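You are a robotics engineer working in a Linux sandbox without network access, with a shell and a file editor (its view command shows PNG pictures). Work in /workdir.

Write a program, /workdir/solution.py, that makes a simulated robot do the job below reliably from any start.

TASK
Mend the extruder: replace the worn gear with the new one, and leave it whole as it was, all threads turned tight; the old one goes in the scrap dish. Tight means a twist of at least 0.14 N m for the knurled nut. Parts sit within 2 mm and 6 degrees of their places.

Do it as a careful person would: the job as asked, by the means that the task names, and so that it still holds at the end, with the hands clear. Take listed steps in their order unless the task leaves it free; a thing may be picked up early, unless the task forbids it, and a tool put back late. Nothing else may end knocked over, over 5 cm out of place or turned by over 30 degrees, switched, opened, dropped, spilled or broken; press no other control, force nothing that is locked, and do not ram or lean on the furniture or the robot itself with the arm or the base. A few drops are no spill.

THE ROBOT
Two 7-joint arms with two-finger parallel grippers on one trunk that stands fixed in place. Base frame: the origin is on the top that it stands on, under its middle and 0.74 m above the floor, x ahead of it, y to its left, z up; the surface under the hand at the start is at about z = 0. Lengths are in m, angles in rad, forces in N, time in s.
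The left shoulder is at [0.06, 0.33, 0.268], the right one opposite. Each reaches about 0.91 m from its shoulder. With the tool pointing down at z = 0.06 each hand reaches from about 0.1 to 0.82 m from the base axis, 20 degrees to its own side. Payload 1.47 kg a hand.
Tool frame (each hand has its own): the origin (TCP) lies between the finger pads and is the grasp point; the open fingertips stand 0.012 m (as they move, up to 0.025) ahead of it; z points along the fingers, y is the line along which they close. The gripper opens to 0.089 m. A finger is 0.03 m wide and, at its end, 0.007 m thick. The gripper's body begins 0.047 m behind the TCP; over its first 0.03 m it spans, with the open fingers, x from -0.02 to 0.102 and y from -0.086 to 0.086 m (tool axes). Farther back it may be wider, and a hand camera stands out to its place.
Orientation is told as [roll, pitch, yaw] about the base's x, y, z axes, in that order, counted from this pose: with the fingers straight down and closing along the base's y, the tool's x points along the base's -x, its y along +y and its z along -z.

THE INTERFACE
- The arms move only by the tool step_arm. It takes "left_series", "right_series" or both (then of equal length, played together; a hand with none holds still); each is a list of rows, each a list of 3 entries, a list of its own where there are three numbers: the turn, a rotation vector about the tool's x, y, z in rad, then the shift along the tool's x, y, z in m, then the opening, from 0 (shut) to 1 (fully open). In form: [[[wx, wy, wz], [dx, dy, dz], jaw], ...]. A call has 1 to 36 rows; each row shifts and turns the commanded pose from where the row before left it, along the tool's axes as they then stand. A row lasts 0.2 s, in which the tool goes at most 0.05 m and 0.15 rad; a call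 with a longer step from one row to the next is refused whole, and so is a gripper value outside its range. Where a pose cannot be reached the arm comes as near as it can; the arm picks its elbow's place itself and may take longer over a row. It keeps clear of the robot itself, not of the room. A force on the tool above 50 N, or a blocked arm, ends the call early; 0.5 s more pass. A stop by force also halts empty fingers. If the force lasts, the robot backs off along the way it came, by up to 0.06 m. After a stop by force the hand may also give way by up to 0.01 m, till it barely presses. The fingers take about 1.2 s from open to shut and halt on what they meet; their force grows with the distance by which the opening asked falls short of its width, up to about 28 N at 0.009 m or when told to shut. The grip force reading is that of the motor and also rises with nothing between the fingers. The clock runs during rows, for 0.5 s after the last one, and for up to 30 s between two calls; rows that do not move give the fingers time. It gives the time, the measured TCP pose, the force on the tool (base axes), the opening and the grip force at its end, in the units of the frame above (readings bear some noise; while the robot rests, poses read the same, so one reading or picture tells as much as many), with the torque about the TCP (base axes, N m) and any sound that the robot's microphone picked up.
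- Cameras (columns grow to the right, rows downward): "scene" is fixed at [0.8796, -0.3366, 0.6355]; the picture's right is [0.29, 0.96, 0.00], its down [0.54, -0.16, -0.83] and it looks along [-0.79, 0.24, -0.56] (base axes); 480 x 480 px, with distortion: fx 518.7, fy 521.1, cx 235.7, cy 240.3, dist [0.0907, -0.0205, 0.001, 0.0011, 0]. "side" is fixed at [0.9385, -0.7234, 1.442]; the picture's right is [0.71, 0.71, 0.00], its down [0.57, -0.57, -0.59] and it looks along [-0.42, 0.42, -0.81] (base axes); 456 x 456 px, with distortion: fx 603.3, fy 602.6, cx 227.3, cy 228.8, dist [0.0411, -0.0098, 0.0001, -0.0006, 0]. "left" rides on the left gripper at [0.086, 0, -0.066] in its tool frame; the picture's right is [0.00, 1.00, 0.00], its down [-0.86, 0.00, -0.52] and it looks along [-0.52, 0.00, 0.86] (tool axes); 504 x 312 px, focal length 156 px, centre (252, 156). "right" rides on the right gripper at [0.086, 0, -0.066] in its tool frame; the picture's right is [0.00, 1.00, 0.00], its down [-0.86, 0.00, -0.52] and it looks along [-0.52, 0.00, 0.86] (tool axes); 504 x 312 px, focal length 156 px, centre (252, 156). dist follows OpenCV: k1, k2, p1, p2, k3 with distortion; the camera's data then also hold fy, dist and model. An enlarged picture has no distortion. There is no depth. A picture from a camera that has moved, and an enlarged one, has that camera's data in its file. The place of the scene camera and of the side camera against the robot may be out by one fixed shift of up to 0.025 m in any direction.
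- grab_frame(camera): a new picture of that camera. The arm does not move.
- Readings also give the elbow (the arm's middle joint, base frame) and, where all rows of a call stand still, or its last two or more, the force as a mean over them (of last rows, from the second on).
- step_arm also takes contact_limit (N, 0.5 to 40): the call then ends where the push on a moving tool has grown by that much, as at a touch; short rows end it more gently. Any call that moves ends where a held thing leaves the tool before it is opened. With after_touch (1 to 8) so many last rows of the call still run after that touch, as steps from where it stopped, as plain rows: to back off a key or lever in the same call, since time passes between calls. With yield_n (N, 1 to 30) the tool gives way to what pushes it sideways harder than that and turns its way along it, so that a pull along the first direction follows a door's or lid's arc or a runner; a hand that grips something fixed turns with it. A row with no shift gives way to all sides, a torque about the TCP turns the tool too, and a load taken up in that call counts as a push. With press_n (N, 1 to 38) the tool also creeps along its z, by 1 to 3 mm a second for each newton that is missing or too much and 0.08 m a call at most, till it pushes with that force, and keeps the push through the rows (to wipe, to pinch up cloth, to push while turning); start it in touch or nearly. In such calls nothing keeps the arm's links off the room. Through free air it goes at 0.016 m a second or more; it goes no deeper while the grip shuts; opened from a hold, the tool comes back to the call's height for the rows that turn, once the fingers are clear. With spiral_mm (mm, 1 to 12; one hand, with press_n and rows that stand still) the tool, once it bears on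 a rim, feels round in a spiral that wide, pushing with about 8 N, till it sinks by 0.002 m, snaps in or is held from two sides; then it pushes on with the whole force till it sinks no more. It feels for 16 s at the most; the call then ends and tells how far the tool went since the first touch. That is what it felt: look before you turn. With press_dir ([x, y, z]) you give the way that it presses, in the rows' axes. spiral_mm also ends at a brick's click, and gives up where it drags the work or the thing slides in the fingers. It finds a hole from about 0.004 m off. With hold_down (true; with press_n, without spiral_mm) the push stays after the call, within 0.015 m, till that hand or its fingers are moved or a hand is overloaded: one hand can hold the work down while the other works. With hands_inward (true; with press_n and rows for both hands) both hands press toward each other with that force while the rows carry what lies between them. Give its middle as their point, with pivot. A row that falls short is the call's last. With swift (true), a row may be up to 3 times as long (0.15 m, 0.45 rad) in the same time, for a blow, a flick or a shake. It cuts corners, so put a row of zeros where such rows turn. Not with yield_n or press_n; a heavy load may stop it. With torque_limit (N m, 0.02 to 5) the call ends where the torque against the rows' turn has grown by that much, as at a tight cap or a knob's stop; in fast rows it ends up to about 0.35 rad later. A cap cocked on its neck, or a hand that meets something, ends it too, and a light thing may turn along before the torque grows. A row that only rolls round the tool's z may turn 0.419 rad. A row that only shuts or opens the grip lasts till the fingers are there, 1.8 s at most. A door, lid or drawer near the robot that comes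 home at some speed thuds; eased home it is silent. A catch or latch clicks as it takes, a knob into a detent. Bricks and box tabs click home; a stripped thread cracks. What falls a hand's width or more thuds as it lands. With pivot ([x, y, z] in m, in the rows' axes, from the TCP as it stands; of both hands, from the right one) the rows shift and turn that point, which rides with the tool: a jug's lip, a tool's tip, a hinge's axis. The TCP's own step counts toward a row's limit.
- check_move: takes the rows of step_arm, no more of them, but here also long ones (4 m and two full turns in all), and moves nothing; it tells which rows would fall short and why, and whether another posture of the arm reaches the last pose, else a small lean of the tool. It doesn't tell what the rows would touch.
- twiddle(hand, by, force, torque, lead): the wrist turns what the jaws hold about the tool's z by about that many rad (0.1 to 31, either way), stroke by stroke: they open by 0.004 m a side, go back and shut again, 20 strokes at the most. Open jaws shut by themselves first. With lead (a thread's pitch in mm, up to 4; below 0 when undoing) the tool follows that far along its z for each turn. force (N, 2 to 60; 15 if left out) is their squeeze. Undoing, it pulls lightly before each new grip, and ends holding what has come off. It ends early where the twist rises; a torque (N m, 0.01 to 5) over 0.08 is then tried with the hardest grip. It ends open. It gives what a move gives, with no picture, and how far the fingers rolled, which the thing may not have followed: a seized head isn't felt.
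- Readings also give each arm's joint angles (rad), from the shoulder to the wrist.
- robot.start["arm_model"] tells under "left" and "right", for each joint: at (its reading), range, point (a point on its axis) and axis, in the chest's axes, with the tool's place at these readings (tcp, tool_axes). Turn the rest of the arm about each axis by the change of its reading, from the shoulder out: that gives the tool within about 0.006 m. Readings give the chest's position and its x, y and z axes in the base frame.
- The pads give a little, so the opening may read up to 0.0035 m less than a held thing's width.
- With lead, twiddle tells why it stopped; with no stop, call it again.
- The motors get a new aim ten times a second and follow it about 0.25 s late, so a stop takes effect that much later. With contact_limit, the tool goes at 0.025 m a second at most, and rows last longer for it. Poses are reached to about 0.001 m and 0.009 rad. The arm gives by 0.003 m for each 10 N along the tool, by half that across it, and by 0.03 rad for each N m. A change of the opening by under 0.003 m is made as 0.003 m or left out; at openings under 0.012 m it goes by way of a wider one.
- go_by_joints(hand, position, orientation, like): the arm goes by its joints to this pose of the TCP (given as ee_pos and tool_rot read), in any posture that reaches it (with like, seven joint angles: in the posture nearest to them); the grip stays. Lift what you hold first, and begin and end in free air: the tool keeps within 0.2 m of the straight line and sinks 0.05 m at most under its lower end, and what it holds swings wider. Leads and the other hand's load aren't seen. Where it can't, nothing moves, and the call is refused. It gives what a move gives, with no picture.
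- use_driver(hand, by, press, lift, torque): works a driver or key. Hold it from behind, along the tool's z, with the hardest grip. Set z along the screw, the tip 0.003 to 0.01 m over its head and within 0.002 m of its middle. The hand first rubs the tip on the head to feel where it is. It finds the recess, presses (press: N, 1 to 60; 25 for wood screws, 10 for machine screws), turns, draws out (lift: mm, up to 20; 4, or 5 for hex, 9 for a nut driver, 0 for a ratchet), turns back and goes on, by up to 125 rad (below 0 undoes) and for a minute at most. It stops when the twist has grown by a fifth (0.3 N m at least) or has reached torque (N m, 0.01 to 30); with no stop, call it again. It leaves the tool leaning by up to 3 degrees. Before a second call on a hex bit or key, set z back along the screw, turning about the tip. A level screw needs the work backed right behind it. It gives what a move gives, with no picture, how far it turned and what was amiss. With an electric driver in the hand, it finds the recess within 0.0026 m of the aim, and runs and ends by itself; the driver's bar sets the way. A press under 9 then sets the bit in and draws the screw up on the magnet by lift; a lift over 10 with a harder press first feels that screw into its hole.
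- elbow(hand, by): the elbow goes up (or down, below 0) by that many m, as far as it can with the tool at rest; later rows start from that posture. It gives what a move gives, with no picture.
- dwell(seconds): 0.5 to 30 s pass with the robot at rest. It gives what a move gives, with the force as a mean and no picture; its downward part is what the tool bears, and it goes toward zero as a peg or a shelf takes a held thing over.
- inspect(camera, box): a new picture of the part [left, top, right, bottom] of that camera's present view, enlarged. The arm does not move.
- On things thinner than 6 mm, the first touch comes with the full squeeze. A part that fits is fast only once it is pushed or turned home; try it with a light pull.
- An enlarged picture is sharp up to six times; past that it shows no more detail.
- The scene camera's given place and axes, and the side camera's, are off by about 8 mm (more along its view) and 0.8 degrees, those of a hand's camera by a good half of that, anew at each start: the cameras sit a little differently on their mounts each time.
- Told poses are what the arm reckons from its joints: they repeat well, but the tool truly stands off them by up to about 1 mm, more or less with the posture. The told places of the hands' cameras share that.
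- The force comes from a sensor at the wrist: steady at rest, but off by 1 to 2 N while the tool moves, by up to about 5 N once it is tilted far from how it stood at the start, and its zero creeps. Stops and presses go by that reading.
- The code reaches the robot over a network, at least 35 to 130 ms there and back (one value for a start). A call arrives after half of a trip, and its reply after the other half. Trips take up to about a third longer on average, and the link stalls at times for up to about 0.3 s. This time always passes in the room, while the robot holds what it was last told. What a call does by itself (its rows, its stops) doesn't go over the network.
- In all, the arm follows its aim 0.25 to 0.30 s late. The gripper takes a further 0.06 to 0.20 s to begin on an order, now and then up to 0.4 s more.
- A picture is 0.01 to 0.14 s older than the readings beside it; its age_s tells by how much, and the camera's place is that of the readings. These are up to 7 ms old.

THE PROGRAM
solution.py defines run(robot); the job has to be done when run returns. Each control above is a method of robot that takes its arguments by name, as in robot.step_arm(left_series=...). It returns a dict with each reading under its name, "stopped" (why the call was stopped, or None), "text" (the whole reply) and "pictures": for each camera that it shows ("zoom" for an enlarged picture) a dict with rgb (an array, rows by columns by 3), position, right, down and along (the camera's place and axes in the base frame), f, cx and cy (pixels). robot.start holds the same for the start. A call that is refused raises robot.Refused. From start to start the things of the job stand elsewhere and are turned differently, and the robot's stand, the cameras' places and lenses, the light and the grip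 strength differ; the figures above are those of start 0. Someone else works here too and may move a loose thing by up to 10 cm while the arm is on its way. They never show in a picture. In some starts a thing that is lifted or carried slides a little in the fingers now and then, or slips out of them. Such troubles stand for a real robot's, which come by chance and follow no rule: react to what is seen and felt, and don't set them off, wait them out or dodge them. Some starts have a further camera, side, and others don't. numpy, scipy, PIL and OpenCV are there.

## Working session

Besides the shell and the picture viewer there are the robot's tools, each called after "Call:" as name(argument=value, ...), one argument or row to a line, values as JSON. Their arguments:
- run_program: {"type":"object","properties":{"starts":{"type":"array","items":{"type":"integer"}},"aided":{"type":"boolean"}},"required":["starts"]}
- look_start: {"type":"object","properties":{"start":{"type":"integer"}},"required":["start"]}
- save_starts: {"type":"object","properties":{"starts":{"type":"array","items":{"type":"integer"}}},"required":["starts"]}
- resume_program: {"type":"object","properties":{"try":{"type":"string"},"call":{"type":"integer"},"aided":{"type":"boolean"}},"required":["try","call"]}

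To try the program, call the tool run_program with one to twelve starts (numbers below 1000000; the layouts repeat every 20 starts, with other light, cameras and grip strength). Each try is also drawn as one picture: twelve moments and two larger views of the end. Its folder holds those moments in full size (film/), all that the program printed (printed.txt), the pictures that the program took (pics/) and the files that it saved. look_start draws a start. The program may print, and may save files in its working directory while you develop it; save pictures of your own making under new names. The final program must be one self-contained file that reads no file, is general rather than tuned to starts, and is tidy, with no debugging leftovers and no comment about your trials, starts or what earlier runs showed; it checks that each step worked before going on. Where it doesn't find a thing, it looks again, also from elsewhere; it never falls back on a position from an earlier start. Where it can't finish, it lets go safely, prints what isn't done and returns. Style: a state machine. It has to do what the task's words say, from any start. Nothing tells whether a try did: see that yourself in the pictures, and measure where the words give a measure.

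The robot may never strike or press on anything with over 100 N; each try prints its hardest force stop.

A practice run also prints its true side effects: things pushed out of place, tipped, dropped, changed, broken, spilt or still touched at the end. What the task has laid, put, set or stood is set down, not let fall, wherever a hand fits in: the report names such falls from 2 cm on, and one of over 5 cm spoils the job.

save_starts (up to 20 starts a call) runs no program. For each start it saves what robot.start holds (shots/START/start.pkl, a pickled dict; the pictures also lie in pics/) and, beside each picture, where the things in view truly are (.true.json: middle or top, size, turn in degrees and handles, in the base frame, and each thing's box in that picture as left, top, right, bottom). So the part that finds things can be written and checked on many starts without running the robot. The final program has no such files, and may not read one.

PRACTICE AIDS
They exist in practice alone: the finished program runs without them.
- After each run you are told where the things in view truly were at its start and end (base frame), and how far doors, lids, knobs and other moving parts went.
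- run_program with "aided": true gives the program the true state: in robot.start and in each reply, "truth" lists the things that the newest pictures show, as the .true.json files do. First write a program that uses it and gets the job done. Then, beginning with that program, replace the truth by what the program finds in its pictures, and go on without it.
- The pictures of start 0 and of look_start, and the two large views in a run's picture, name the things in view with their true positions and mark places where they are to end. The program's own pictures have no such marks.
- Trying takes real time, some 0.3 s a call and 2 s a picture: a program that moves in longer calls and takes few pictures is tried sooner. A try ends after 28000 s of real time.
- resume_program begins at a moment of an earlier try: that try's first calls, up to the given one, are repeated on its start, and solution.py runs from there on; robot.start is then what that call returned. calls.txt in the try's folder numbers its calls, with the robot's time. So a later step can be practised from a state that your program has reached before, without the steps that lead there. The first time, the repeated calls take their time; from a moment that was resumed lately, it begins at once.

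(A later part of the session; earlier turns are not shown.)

Call:
run_program(
  starts=[54,55,56,57,58,59,62,63,65,66,71,72],
)

```text
start 54: the program ran to its end; ended at 762 s after 535 calls; force stops 0; side effects: none; picture: runs/048_start54/film.png
truly, at the start (base frame, m): extruder middle [0.293, -0.171, 0.045], turned 118.0 degrees; new gear middle [0.452, 0.048, 0.015], turned -28.0 degrees; extruder cover middle [0.291, -0.167, 0.08], turned 118.0 degrees; knurled nut middle [0.308, -0.2, 0.09], turned 118.0 degrees; knurled nut middle [0.274, -0.134, 0.09], turned 118.0 degrees; worn gear middle [0.288, -0.162, 0.067], turned 118.0 degrees; scrap dish top [0.369, 0.057, 0.01], turned -116.0 degrees; parts board middle [0.41, 0.037, 0.009], turned 64.0 degrees; scrap dish middle [0.369, 0.057, 0.017], turned 64.0 degrees
truly, at the end (base frame, m): extruder middle [0.292, -0.171, 0.045], turned 118.0 degrees; new gear middle [0.287, -0.162, 0.067], turned -54.0 degrees; extruder cover middle [0.29, -0.168, 0.08], turned 117.0 degrees; knurled nut middle [0.307, -0.2, 0.09], turned 167.0 degrees; knurled nut middle [0.273, -0.135, 0.09], turned -155.0 degrees; worn gear middle [0.368, 0.057, 0.019], turned 120.0 degrees; scrap dish top [0.369, 0.057, 0.01], turned -116.0 degrees; scrap dish middle [0.369, 0.057, 0.017], turned 64.0 degrees; parts board middle [0.41, 0.037, 0.009], turned 64.0 degrees
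The extruder is mended.

start 55: the program ran to its end; ended at 780 s after 598 calls; force stops 0; side effects: none; picture: runs/048_start55/film.png
truly, at the start (base frame, m): extruder middle [0.318, -0.024, 0.045], turned 126.0 degrees; new gear middle [0.442, 0.235, 0.015], turned 157.0 degrees; extruder cover middle [0.315, -0.021, 0.08], turned 126.0 degrees; knurled nut middle [0.337, -0.051, 0.09], turned 126.0 degrees; knurled nut middle [0.294, 0.009, 0.09], turned 126.0 degrees; worn gear middle [0.312, -0.016, 0.067], turned 126.0 degrees; scrap dish top [0.326, 0.187, 0.01], turned -87.0 degrees; scrap dish middle [0.326, 0.187, 0.017], turned 93.0 degrees; parts board middle [0.355, 0.213, 0.009], turned 75.0 degrees
truly, at the end (base frame, m): extruder middle [0.317, -0.025, 0.045], turned 124.0 degrees; new gear middle [0.312, -0.017, 0.067], turned -137.0 degrees; extruder cover middle [0.316, -0.022, 0.08], turned 124.0 degrees; knurled nut middle [0.336, -0.053, 0.09], turned -146.0 degrees; knurled nut middle [0.294, 0.009, 0.09], turned -155.0 degrees; worn gear middle [0.325, 0.187, 0.019], turned 44.0 degrees; scrap dish top [0.326, 0.187, 0.01], turned -87.0 degrees; scrap dish middle [0.326, 0.187, 0.017], turned 93.0 degrees; parts board middle [0.355, 0.213, 0.009], turned 75.0 degrees; orange t-shirt middle [0.335, 0.616, 0.026], its own corners (two of the hem, then the upper outer ends) [[0.424, 0.569, 0.002], [0.307, 0.687, 0.002], [0.288, 0.665, 0.016], [0.358, 0.542, 0.001]], the middle of its top edge [0.227, 0.68, 0.008], 20% lying open
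fit_cover: stopped in row 3 (right hand): the held thing left the tool; the commanded pose is now the measured one
start_nut: the nut does not stand between the fingers
The extruder is mended.

start 56: the program ran to its end; ended at 731 s after 539 calls; force stops 0; side effects: none; picture: runs/048_start56/film.png
truly, at the start (base frame, m): extruder middle [0.236, -0.144, 0.045], turned 88.0 degrees; new gear middle [0.31, 0.064, 0.015], turned -132.0 degrees; extruder cover middle [0.236, -0.14, 0.08], turned 88.0 degrees; knurled nut middle [0.234, -0.177, 0.09], turned 88.0 degrees; knurled nut middle [0.237, -0.103, 0.09], turned 88.0 degrees; worn gear middle [0.236, -0.134, 0.067], turned 88.0 degrees; scrap dish top [0.306, -0.024, 0.01], turned 1.0 degrees; scrap dish middle [0.306, -0.024, 0.017], turned -179.0 degrees; parts board middle [0.244, 0.033, 0.009], turned 84.0 degrees
truly, at the end (base frame, m): extruder middle [0.234, -0.144, 0.045], turned 89.0 degrees; new gear middle [0.235, -0.134, 0.067], turned -159.0 degrees; extruder cover middle [0.235, -0.139, 0.08], turned 89.0 degrees; knurled nut middle [0.234, -0.177, 0.09], turned -152.0 degrees; knurled nut middle [0.235, -0.103, 0.09], turned 76.0 degrees; worn gear middle [0.307, -0.025, 0.019], turned 131.0 degrees; scrap dish top [0.306, -0.024, 0.01], turned 1.0 degrees; scrap dish middle [0.306, -0.024, 0.017], turned -179.0 degrees; parts board middle [0.244, 0.033, 0.009], turned 84.0 degrees
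start_nut: the nut does not stand between the fingers
The extruder is mended.

start 57: the program ran to its end; ended at 727 s after 527 calls; force stops 0; side effects: none; picture: runs/048_start57/film.png
truly, at the start (base frame, m): extruder middle [0.228, -0.143, 0.045], turned 48.0 degrees; new gear middle [0.443, 0.149, 0.015], turned 64.0 degrees; extruder cover middle [0.231, -0.14, 0.08], turned 48.0 degrees; knurled nut middle [0.206, -0.167, 0.09], turned 48.0 degrees; knurled nut middle [0.256, -0.112, 0.09], turned 48.0 degrees; worn gear middle [0.235, -0.135, 0.067], turned 48.0 degrees; scrap dish top [0.299, 0.131, 0.01], turned -122.0 degrees; parts board middle [0.361, 0.155, 0.009], turned 77.0 degrees; scrap dish middle [0.299, 0.131, 0.017], turned 58.0 degrees
truly, at the end (base frame, m): extruder middle [0.229, -0.14, 0.045], turned 47.0 degrees; new gear middle [0.236, -0.132, 0.067], turned -38.0 degrees; extruder cover middle [0.232, -0.137, 0.08], turned 46.0 degrees; knurled nut middle [0.206, -0.164, 0.09], turned 151.0 degrees; knurled nut middle [0.257, -0.11, 0.09], turned 117.0 degrees; worn gear middle [0.299, 0.131, 0.019], turned 105.0 degrees; scrap dish top [0.299, 0.131, 0.01], turned -122.0 degrees; scrap dish middle [0.299, 0.131, 0.017], turned 58.0 degrees; parts board middle [0.361, 0.155, 0.009], turned 77.0 degrees
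The extruder is mended.

start 58: the program ran to its end; ended at 866 s after 583 calls; force stops 0; side effects: none; picture: runs/048_start58/film.png
truly, at the start (base frame, m): extruder middle [0.349, -0.217, 0.045], turned 86.0 degrees; new gear middle [0.324, -0.033, 0.015], turned -85.0 degrees; extruder cover middle [0.349, -0.213, 0.08], turned 86.0 degrees; knurled nut middle [0.346, -0.25, 0.09], turned 86.0 degrees; knurled nut middle [0.352, -0.176, 0.09], turned 86.0 degrees; worn gear middle [0.35, -0.207, 0.067], turned 86.0 degrees; scrap dish top [0.258, 0.046, 0.01], turned -38.0 degrees; scrap dish middle [0.258, 0.046, 0.017], turned 142.0 degrees; parts board middle [0.23, -0.007, 0.009], turned 97.0 degrees
truly, at the end (base frame, m): extruder middle [0.348, -0.214, 0.045], turned 85.0 degrees; new gear middle [0.348, -0.204, 0.067], turned -120.0 degrees; extruder cover middle [0.348, -0.21, 0.08], turned 85.0 degrees; knurled nut middle [0.345, -0.247, 0.09], turned -152.0 degrees; knurled nut middle [0.351, -0.173, 0.09], turned -168.0 degrees; worn gear middle [0.258, 0.046, 0.019], turned 92.0 degrees; scrap dish top [0.259, 0.046, 0.01], turned -38.0 degrees; scrap dish middle [0.259, 0.046, 0.017], turned 142.0 degrees; parts board middle [0.23, -0.007, 0.009], turned 97.0 degrees
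park_nut: the hand met something on its way down
park_nut: the nut has slipped out
park_cover: stopped in row 6 (left hand): the held thing left the tool; the commanded pose is now the measured one
park_cover: the cover lay hemmed in
The extruder is mended.

start 59: the program ran to its end; ended at 702 s after 518 calls; force stops 0; side effects: none; picture: runs/048_start59/film.png
truly, at the start (base frame, m): extruder middle [0.204, 0.028, 0.045], turned 29.0 degrees; new gear middle [0.353, 0.193, 0.015], turned -131.0 degrees; extruder cover middle [0.207, 0.03, 0.08], turned 29.0 degrees; knurled nut middle [0.175, 0.013, 0.09], turned 29.0 degrees; knurled nut middle [0.24, 0.048, 0.09], turned 29.0 degrees; worn gear middle [0.213, 0.033, 0.067], turned 29.0 degrees; scrap dish top [0.222, 0.21, 0.01], turned -94.0 degrees; parts board middle [0.278, 0.219, 0.009], turned 100.0 degrees; scrap dish middle [0.222, 0.21, 0.017], turned 86.0 degrees
truly, at the end (base frame, m): extruder middle [0.204, 0.028, 0.045], turned 29.0 degrees; new gear middle [0.213, 0.033, 0.067], turned -159.0 degrees; extruder cover middle [0.208, 0.03, 0.08], turned 29.0 degrees; knurled nut middle [0.175, 0.012, 0.09], turned 26.0 degrees; knurled nut middle [0.24, 0.048, 0.09], turned 31.0 degrees; worn gear middle [0.222, 0.209, 0.019], turned -47.0 degrees; scrap dish top [0.222, 0.21, 0.01], turned -94.0 degrees; scrap dish middle [0.222, 0.21, 0.017], turned 86.0 degrees; parts board middle [0.278, 0.219, 0.009], turned 100.0 degrees; orange t-shirt middle [0.285, 0.616, 0.026], its own corners (two of the hem, then the upper outer ends) [[0.374, 0.569, 0.002], [0.257, 0.687, 0.002], [0.238, 0.665, 0.016], [0.308, 0.542, 0.001]], the middle of its top edge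 [0.177, 0.68, 0.008], 20% lying open
The extruder is mended.

start 62: the program ran to its end; ended at 729 s after 531 calls; force stops 0; side effects: none; picture: runs/048_start62/film.png
truly, at the start (base frame, m): extruder middle [0.281, -0.217, 0.045], turned 120.0 degrees; new gear middle [0.33, 0.055, 0.015], turned -75.0 degrees; extruder cover middle [0.279, -0.214, 0.08], turned 120.0 degrees; knurled nut middle [0.297, -0.246, 0.09], turned 120.0 degrees; knurled nut middle [0.26, -0.182, 0.09], turned 120.0 degrees; worn gear middle [0.276, -0.209, 0.067], turned 120.0 degrees; scrap dish top [0.258, 0.008, 0.01], turned 8.0 degrees; parts board middle [0.303, 0.05, 0.009], turned 103.0 degrees; scrap dish middle [0.258, 0.008, 0.017], turned -172.0 degrees
truly, at the end (base frame, m): extruder middle [0.281, -0.216, 0.045], turned 120.0 degrees; new gear middle [0.275, -0.208, 0.067], turned -135.0 degrees; extruder cover middle [0.279, -0.213, 0.08], turned 120.0 degrees; knurled nut middle [0.297, -0.245, 0.09], turned -37.0 degrees; knurled nut middle [0.26, -0.181, 0.09], turned 176.0 degrees; worn gear middle [0.257, 0.007, 0.019], turned 149.0 degrees; scrap dish top [0.258, 0.008, 0.01], turned 8.0 degrees; scrap dish middle [0.258, 0.008, 0.017], turned -172.0 degrees; parts board middle [0.303, 0.05, 0.009], turned 103.0 degrees
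The extruder is mended.

start 63: the program ran to its end; ended at 728 s after 523 calls; force stops 0; side effects: none; picture: runs/048_start63/film.png
truly, at the start (base frame, m): extruder middle [0.381, -0.181, 0.045], turned 105.0 degrees; new gear middle [0.389, 0.016, 0.015], turned -85.0 degrees; extruder cover middle [0.38, -0.177, 0.08], turned 105.0 degrees; knurled nut middle [0.389, -0.213, 0.09], turned 105.0 degrees; knurled nut middle [0.37, -0.141, 0.09], turned 105.0 degrees; worn gear middle [0.378, -0.171, 0.067], turned 105.0 degrees; scrap dish top [0.264, 0.047, 0.01], turned -112.0 degrees; parts board middle [0.305, 0.03, 0.009], turned 68.0 degrees; scrap dish middle [0.264, 0.047, 0.017], turned 68.0 degrees
truly, at the end (base frame, m): extruder middle [0.38, -0.182, 0.045], turned 104.0 degrees; new gear middle [0.378, -0.173, 0.067], turned -31.0 degrees; extruder cover middle [0.379, -0.178, 0.08], turned 104.0 degrees; knurled nut middle [0.388, -0.214, 0.09], turned 26.0 degrees; knurled nut middle [0.37, -0.143, 0.09], turned 103.0 degrees; worn gear middle [0.264, 0.046, 0.019], turned 29.0 degrees; scrap dish top [0.264, 0.047, 0.01], turned -112.0 degrees; scrap dish middle [0.264, 0.047, 0.017], turned 68.0 degrees; parts board middle [0.305, 0.03, 0.009], turned 68.0 degrees; orange t-shirt middle [0.285, 0.466, 0.026], its own corners (two of the hem, then the upper outer ends) [[0.374, 0.419, 0.002], [0.257, 0.537, 0.002], [0.238, 0.515, 0.016], [0.308, 0.392, 0.001]], the middle of its top edge [0.177, 0.53, 0.008], 20% lying open
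The extruder is mended.

start 65: the program ran to its end; ended at 911 s after 608 calls; force stops 0; side effects: none; picture: runs/048_start65/film.png
truly, at the start (base frame, m): extruder middle [0.262, -0.18, 0.045], turned 39.0 degrees; new gear middle [0.301, 0.043, 0.015], turned -18.0 degrees; extruder cover middle [0.265, -0.177, 0.08], turned 39.0 degrees; knurled nut middle [0.236, -0.2, 0.09], turned 39.0 degrees; knurled nut middle [0.293, -0.154, 0.09], turned 39.0 degrees; worn gear middle [0.269, -0.173, 0.067], turned 39.0 degrees; scrap dish top [0.212, 0.022, 0.01], turned 148.0 degrees; parts board middle [0.239, 0.011, 0.009], turned 114.0 degrees; scrap dish middle [0.212, 0.022, 0.017], turned -32.0 degrees
truly, at the end (base frame, m): extruder middle [0.263, -0.178, 0.045], turned 37.0 degrees; new gear middle [0.271, -0.172, 0.067], turned -24.0 degrees; extruder cover middle [0.267, -0.176, 0.08], turned 37.0 degrees; knurled nut middle [0.237, -0.198, 0.09], turned 126.0 degrees; knurled nut middle [0.296, -0.153, 0.09], turned 16.0 degrees; worn gear middle [0.213, 0.023, 0.019], turned 104.0 degrees; scrap dish top [0.212, 0.022, 0.01], turned 148.0 degrees; scrap dish middle [0.212, 0.022, 0.017], turned -32.0 degrees; parts board middle [0.239, 0.011, 0.009], turned 114.0 degrees
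fit_cover: stopped in row 8 (left hand): the held thing left the tool; the commanded pose is now the measured one
fit_cover: the cover lay hemmed in
fit_cover: the hand met something on its way down
fit_cover: the cover lay hemmed in
fit_cover: the hand met something on its way down
fit_cover: the cover lay hemmed in
The extruder is mended.

start 66: the program ran to its end; ended at 809 s after 572 calls; force stops 0; side effects: none; picture: runs/048_start66/film.png
truly, at the start (base frame, m): extruder middle [0.267, -0.045, 0.045], turned -179.0 degrees; new gear middle [0.353, 0.145, 0.01], turned 147.0 degrees; extruder cover middle [0.263, -0.045, 0.08], turned -179.0 degrees; knurled nut middle [0.3, -0.045, 0.09], turned -179.0 degrees; knurled nut middle [0.226, -0.046, 0.09], turned -179.0 degrees; worn gear middle [0.257, -0.046, 0.067], turned -179.0 degrees; scrap dish top [0.168, 0.084, 0.009], turned 33.0 degrees; parts board middle [0.246, 0.15, 0.009], turned 93.0 degrees; scrap dish middle [0.168, 0.083, 0.016], turned -147.0 degrees
truly, at the end (base frame, m): extruder middle [0.268, -0.048, 0.045], turned -180.0 degrees; new gear middle [0.258, -0.048, 0.067], turned -58.0 degrees; extruder cover middle [0.264, -0.048, 0.08], turned 180.0 degrees; knurled nut middle [0.301, -0.048, 0.09], turned 132.0 degrees; knurled nut middle [0.227, -0.048, 0.09], turned 78.0 degrees; worn gear middle [0.169, 0.082, 0.018], turned -101.0 degrees; scrap dish top [0.169, 0.085, 0.009], turned 33.0 degrees; scrap dish middle [0.169, 0.084, 0.016], turned -147.0 degrees; parts board middle [0.246, 0.15, 0.009], turned 93.0 degrees; orange t-shirt middle [0.235, 0.566, 0.026], its own corners (two of the hem, then the upper outer ends) [[0.324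, 0.519, 0.002], [0.207, 0.637, 0.002], [0.188, 0.615, 0.016], [0.258, 0.492, 0.001]], the middle of its top edge [0.127, 0.63, 0.008], 20% lying open
park_nut: stopped in row 1 (right hand): the held thing left the tool; the commanded pose is now the measured one
fit_gear: the new gear did not lie well in the fingers
The extruder is mended.

start 71: the program ran to its end; ended at 774 s after 526 calls; force stops 0; side effects: none; picture: runs/048_start71/film.png
truly, at the start (base frame, m): extruder middle [0.34, -0.141, 0.045], turned 8.0 degrees; new gear middle [0.351, 0.049, 0.015], turned -104.0 degrees; extruder cover middle [0.344, -0.14, 0.08], turned 8.0 degrees; knurled nut middle [0.307, -0.145, 0.09], turned 8.0 degrees; knurled nut middle [0.381, -0.135, 0.09], turned 8.0 degrees; worn gear middle [0.35, -0.139, 0.067], turned 8.0 degrees; scrap dish top [0.244, 0.023, 0.01], turned -96.0 degrees; parts board middle [0.309, 0.009, 0.009], turned 71.0 degrees; scrap dish middle [0.244, 0.023, 0.017], turned 84.0 degrees
truly, at the end (base frame, m): extruder middle [0.339, -0.14, 0.045], turned 7.0 degrees; new gear middle [0.349, -0.139, 0.067], turned -79.0 degrees; extruder cover middle [0.343, -0.14, 0.08], turned 7.0 degrees; knurled nut middle [0.306, -0.144, 0.09], turned -56.0 degrees; knurled nut middle [0.38, -0.135, 0.09], turned 78.0 degrees; worn gear middle [0.243, 0.022, 0.019], turned -51.0 degrees; scrap dish top [0.244, 0.023, 0.01], turned -96.0 degrees; scrap dish middle [0.244, 0.023, 0.017], turned 84.0 degrees; parts board middle [0.309, 0.009, 0.009], turned 71.0 degrees
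fit_gear: the new gear does not stand between the fingers
The extruder is mended.

start 72: the program ran to its end; ended at 687 s after 540 calls; force stops 0; side effects: none; picture: runs/048_start72/film.png
truly, at the start (base frame, m): extruder middle [0.363, -0.046, 0.045], turned 91.0 degrees; new gear middle [0.44, 0.177, 0.009], turned 28.0 degrees; extruder cover middle [0.363, -0.042, 0.08], turned 91.0 degrees; knurled nut middle [0.364, -0.079, 0.09], turned 91.0 degrees; knurled nut middle [0.362, -0.005, 0.09], turned 91.0 degrees; worn gear middle [0.363, -0.036, 0.067], turned 91.0 degrees; scrap dish top [0.338, 0.105, 0.01], turned 54.0 degrees; scrap dish middle [0.338, 0.105, 0.017], turned -126.0 degrees; parts board middle [0.371, 0.113, 0.009], turned 73.0 degrees
truly, at the end (base frame, m): extruder middle [0.362, -0.046, 0.045], turned 92.0 degrees; new gear middle [0.362, -0.036, 0.067], turned 63.0 degrees; extruder cover middle [0.362, -0.041, 0.08], turned 92.0 degrees; knurled nut middle [0.363, -0.079, 0.09], turned 52.0 degrees; knurled nut middle [0.361, -0.005, 0.09], turned -136.0 degrees; worn gear middle [0.338, 0.105, 0.019], turned 104.0 degrees; scrap dish top [0.338, 0.105, 0.01], turned 54.0 degrees; scrap dish middle [0.338, 0.105, 0.017], turned -126.0 degrees; parts board middle [0.371, 0.113, 0.009], turned 73.0 degrees; orange t-shirt middle [0.335, 0.566, 0.026], its own corners (two of the hem, then the upper outer ends) [[0.424, 0.519, 0.002], [0.307, 0.637, 0.002], [0.288, 0.615, 0.016], [0.358, 0.492, 0.001]], the middle of its top edge [0.227, 0.63, 0.008], 20% lying open
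fit_gear: the new gear does not stand between the fingers
The extruder is mended.
```

```bash
cd /workdir && python3 dev/drift.py '048*' | cut -c1-100; for r in 55 56 71 72; do echo == $r; awk '/does not stand between/{f=1;print prev2; print prev} f&&/accept.*True/{print;exit} /accept.*True/{prev2=prev;prev=$0}' runs/048_start$r/log.txt | sed 's/  */ /g' | cut -c1-90; done; dev/lg 048_start65 415 640 125 | grep -vE "STATE recover|detect" | awk '!/ \. / || /stopped|thud/' | sed 's/stopped in row//; s/ Tz [-0-9.]*//'
```

```text
048_start54 reach 282 end   1.7 mm   -0.3 deg | u12:0.5 u10:1.3 t8:1.7 t8:0.4
048_start55 reach 401 end   1.3 mm   -1.7 deg | u9:2.7 u10:1.1 t9:0.6 t8:1.8
048_start56 reach 260 end   0.7 mm    0.8 deg | u11:0.5 u10:0.0 t8:0.8 t8:1.0
048_start57 reach 255 end   2.6 mm   -1.4 deg | u10:2.6 u11:2.3 t8:1.1 t8:0.7
048_start58 reach 312 end   2.2 mm   -0.5 deg | u10:1.1 u10:2.0 t8:1.1 t8:1.5
048_start59 reach 335 end   0.4 mm    0.5 deg | u10:1.1 u10:0.6 t9:0.5 t8:0.6
048_start62 reach 247 end   0.6 mm    0.1 deg | u11:0.2 u10:0.7 t8:0.5 t8:1.8
048_start63 reach 355 end   1.7 mm   -1.5 deg | u10:2.1 u10:1.1 t8:0.5 t8:0.5
048_start65 reach 256 end   2.7 mm   -1.8 deg | u10:0.6 u10:0.3 t8:1.7 t8:3.4
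048_start66 reach 350 end   2.5 mm   -1.0 deg | u10:0.5 u10:2.2 t8:0.9 t8:1.0
048_start71 reach 342 end   1.1 mm   -1.6 deg | u9:1.8 u10:1.0 t8:1.3 t8:1.7
048_start72 reach 418 end   2.7 mm    0.0 deg | u10:0.5 u11:1.1 t8:0.4 t8:0.7
== 55
 623.4 accept nut v126 True q0.94 [419.26 69.58 13.07] yaw -152.8 tilt [0.1 0.6]
 624.2 accept nut v127 True q0.91 [419.23 69.48 12.93] yaw -152.9 tilt [-0.2 0.5]
 643.3 accept nut v131 True q0.99 [394.8 7.55 13.32] yaw 10.8 tilt [0.4 0.5]
== 56
 421.8 accept nut v81 True q0.98 [ 370.61 -170.36 11.86] yaw -143.4 tilt [-0. -0.3]
 422.9 accept nut v82 True q0.98 [ 370.75 -170.28 12.07] yaw -143.3 tilt [-0.1 -0.1]
 443.0 accept nut v87 True q0.99 [ 321.48 -156.67 11.31] yaw 6.4 tilt [ 0.2 -0.1]
== 71
 381.6 accept new gear v61 True q0.95 [351.42 48.71 23.73] yaw 1.9 tilt [ 0.1 -0.5]
 384.4 accept new gear v62 True q0.91 [351.76 48.78 24.07] yaw 2.0 tilt [0.2 0. ]
 403.5 accept new gear v66 True q0.88 [331.79 -2.16 24.54] yaw 0.2 tilt [ 0.7 -0.1]
== 72
 330.6 accept new gear v64 True q1.00 [439.98 177.87 16.88] yaw 7.3 tilt [0.3 0.1]
 334.0 accept new gear v65 True q0.98 [440.82 177.1 16. ] yaw 7.4 tilt [0.1 0.4]
 352.6 accept new gear v69 True q1.00 [430.35 257.53 16.41] yaw 7.5 tilt [0.5 0.4]
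 419.5 accept extruder v75 True q0.73 [ 264.85 -176.43 82.88] yaw 38.9 tilt [0. 0.]
 419.5 accept new gear v76 True q0.96 [ 269.38 -173.05 75.13] yaw -1.1 tilt [-0.5 -0.4]
 419.5 STATE fit_cover 0 min elbow x -0.0412
 422.5 accept cover v77 True q0.96 [ 324.84 -285.17 6. ] yaw 113.8 tilt [0.1 0.1]
 431.1 accept cover v78 True q0.88 [ 324.86 -285.62 6.78] yaw 113.9 tilt [ 0. -0.1]
 436.0 grip cover v79 True q0.93 [ 0.66 0.19 -17.17] yaw 0.3 tilt [-0.5 0.1] | at [ 324.83 -285.22 26.64]
 439.7 . l [ 316. -172.1 145.2] y0.97 wr-0.94 q3 0.40 ex0.17 F [-0.6 -0.1 0. ] w 0.0257  8 (left hand):
 439.7 TROUBLE fit_cover Trouble(' 8 (left hand): the held thing left the tool; the commanded pose is now the m
 442.5 STATE fit_cover 0 min elbow x -0.0412
 443.4 accept cover v80 False q0.18 [ 310.4 -160.82 126.93] yaw 60.6 tilt [5.2 8.2]
 443.4 HUNT cover [ 0.3162 -0.1714 0.128 ]
 446.0 accept cover v82 True q0.91 [ 327.33 -194.67 12.73] yaw 59.5 tilt [15.3 -8.6]
 454.4 accept cover v83 True q0.97 [ 327.76 -194.39 12.52] yaw 59.6 tilt [15.1 -9.2]
 465.4 . l [ 332.2 -203. 40.9] y2.09 wr0.16 q3 0.21 ex0.18 F [-0.3 -0.1 -0.1] w 0.0  10 (left hand): FO
 472.4 TROUBLE fit_cover Trouble('the cover lay hemmed in')
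 478.1 STATE fit_cover 0 min elbow x -0.0412
 480.6 accept cover v84 False q0.19 [ 357.52 -234.81 10.04] yaw 59.5 tilt [11.1 -0.1]
 480.6 HUNT cover [ 0.3603 -0.2507 0.0125]
 483.3 accept cover v86 True q0.75 [ 327.83 -194.22 12.38] yaw 59.4 tilt [ 18.2 -11.4]
 488.2 accept cover v87 True q0.96 [ 327.76 -194.88 12.65] yaw 59.5 tilt [15.1 -9.1]
 495.2 . l [ 337.4 -200.2 69.3] y1.04 wr-0.93 q3 0.42 ex0.23 F [-1.8 0.9 1.6] w 0.06  10 (left hand): FO
 495.2 TROUBLE fit_cover Trouble('the hand met something on its way down')
 500.1 STATE fit_cover 0 min elbow x -0.0412
 501.1 accept cover v88 True q0.97 [ 327.86 -194.72 12.93] yaw 59.5 tilt [15.1 -9.1]
 513.1 . l [ 335.7 -196.5 37.9] y-0.26 wr-2.19 q3 0.65 ex0.26 F [-1.1 0.9 0.7] w 0.0  11 (left hand): F
 520.2 TROUBLE fit_cover Trouble('the cover lay hemmed in')
 525.9 STATE fit_cover 0 min elbow x -0.0412
 529.0 accept cover v89 False q0.18 [ 338.43 -268.32 13.94] yaw 57.0 tilt [ 18.4 -10.5]
 529.0 HUNT cover [ 0.3279 -0.2597 0.0129]
 531.5 accept cover v91 True q0.95 [ 326.62 -200.21 14.43] yaw 57.5 tilt [15.5 -9.2]
 540.0 accept cover v92 True q0.95 [ 326.69 -199.88 12.88] yaw 57.5 tilt [14.7 -9.6]
 547.2 . l [ 335.6 -205.5 59.5] y1.01 wr-0.97 q3 0.39 ex0.22 F [-1.1 0.3 0.1] w 0.06  10 (left hand): FO
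 547.2 TROUBLE fit_cover Trouble('the hand met something on its way down')
 552.6 STATE fit_cover 0 min elbow x -0.0412
 553.7 accept cover v93 True q0.96 [ 326.72 -199.22 12.7 ] yaw 57.4 tilt [14.7 -9.7]
 565.3 . l [ 334.1 -206.5 40.3] y2.36 wr0.41 q3 0.17 ex0.18 F [-0.4 -0.2 0.1] w 0.0  11 (left hand): FO
 572.3 TROUBLE fit_cover Trouble('the cover lay hemmed in')
 577.6 STATE fit_cover 0 min elbow x -0.0412
 580.2 accept cover v94 False q0.47 [ 333.54 -245.04 7.56] yaw 50.6 tilt [13.3 -9.9]
 580.2 HUNT cover [ 0.3435 -0.262 0.0127]
 582.9 accept cover v96 True q0.94 [ 339.42 -236.22 6.23] yaw 50.5 tilt [-0.3 -0.4]
 591.2 accept cover v97 True q0.96 [ 339.53 -236.41 6.26] yaw 50.7 tilt [-0.5 0.2]
 600.0 accept cover v98 True q0.93 [ 339.19 -236.49 6.8 ] yaw 50.7 tilt [-0. -0.2]
 604.1 grip cover v99 True q0.92 [ -0.39 0.18 -16.85] yaw -0.1 tilt [ 0.1 -0.3] | at [ 339.06 -237.18 27.19]
 607.1 accept extruder v100 True q0.56 [ 265.15 -175.84 82.88] yaw 39.3 tilt [0. 0.]
 607.1 grip cover v101 True q0.94 [ -0.35 0.13 -16.91] yaw -0.1 tilt [-0. -0.4] | at [ 311.33 -138.49 126.99]
 607.1 THREAD_ON [ 265.15 -175.84 82.88]
 610.1 AIM [ 265.15 -175.84 97.68]
 611.2 grip cover v102 True q0.95 [ -0.4 0.14 -16.89] yaw -0.1 tilt [ 0. -0.3] | at [ 265.51 -175.43 97.92]
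 612.3 grip cover v103 True q0.93 [ -0.42 0.14 -16.88] yaw -0.1 tilt [ 0. -0.2] | at [ 264.76 -176.2 97.61]
 613.5 grip cover v104 True q0.94 [ -0.41 0.14 -16.88] yaw -0.1 tilt [ 0. -0.3] | at [ 265.37 -175.92 97.47]
 615.5 caught at 9.13
 617.5 . l [ 265.5 -176. 99.6] y0.69 wr-1.05 q3 0.55 ex0.17 F [-0.4 -0.4 0. ] w 0.0461  6 (left hand): F
 617.5 home at -0.17
 620.4 accept cover v105 True q0.95 [ 265.6 -176.27 82.71] yaw 39.3 tilt [0.1 0. ]
 620.4 STATE start_nut 0 min elbow x -0.0412
 627.0 accept nut v106 True q1.00 [320.42 -65.7 12.19] yaw -48.0 tilt [0.3 0.5]
 628.0 accept nut v107 True q1.00 [320.44 -65.42 12.45] yaw -47.9 tilt [0.2 0.5]
 636.2 accept nut v108 True q0.99 [320.5 -65.33 12.01] yaw -48.0 tilt [-0.1 -0.1]
```

```bash
cd /workdir && ls && cat dev/build.sh && wc -l src/*.py && cp -r src dev/src_048 2>/dev/null; ls dev | head -80
```

```text
dev
pics
runs
shots
solution.py
src
start0
#!/bin/sh
# build.sh [final]
cd /workdir
if [ "$1" = final ]; then cat src/[a-g]_*.py > solution.py; else cat src/[a-g]_*.py dev/log.py $1 > solution.py; fi
python3 -c "import ast;ast.parse(open('solution.py').read())" && wc -l solution.py
   87 src/a_head.py
  127 src/b_shapes.py
  153 src/c_vision.py
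  177 src/d_hand.py
  167 src/e_find.py
  511 src/f_cell.py
  397 src/g_job.py
 1619 total
base.py
build.sh
cal0.pkl
dbg.py
dishdrift.py
drift.py
e1.py
e10.py
e11.py
e12.py
e13.py
e2.py
e3.py
e4.py
e5.py
e6.py
e7.py
e8.py
e9.py
kin.py
lg
lib.py
log.py
m.png
m2.png
mont.py
scenes.png
src_043
src_048
src_before_flip
src_before_reach
sum.py
t1.py
t10.py
t11.py
t12.py
t13.py
t14.py
t15.py
t16.py
t17.py
t18.py
t2.py
t3.py
t4.py
t5.py
t6.py
t7.py
t8.py
t9.py
truth.py
unused.py
vis.py
walls.pkl
x_a.py
x_creep.py
x_d.py
x_drop.py
x_el.py
x_flip.py
x_look.py
x_res.py
x_tw.py
```

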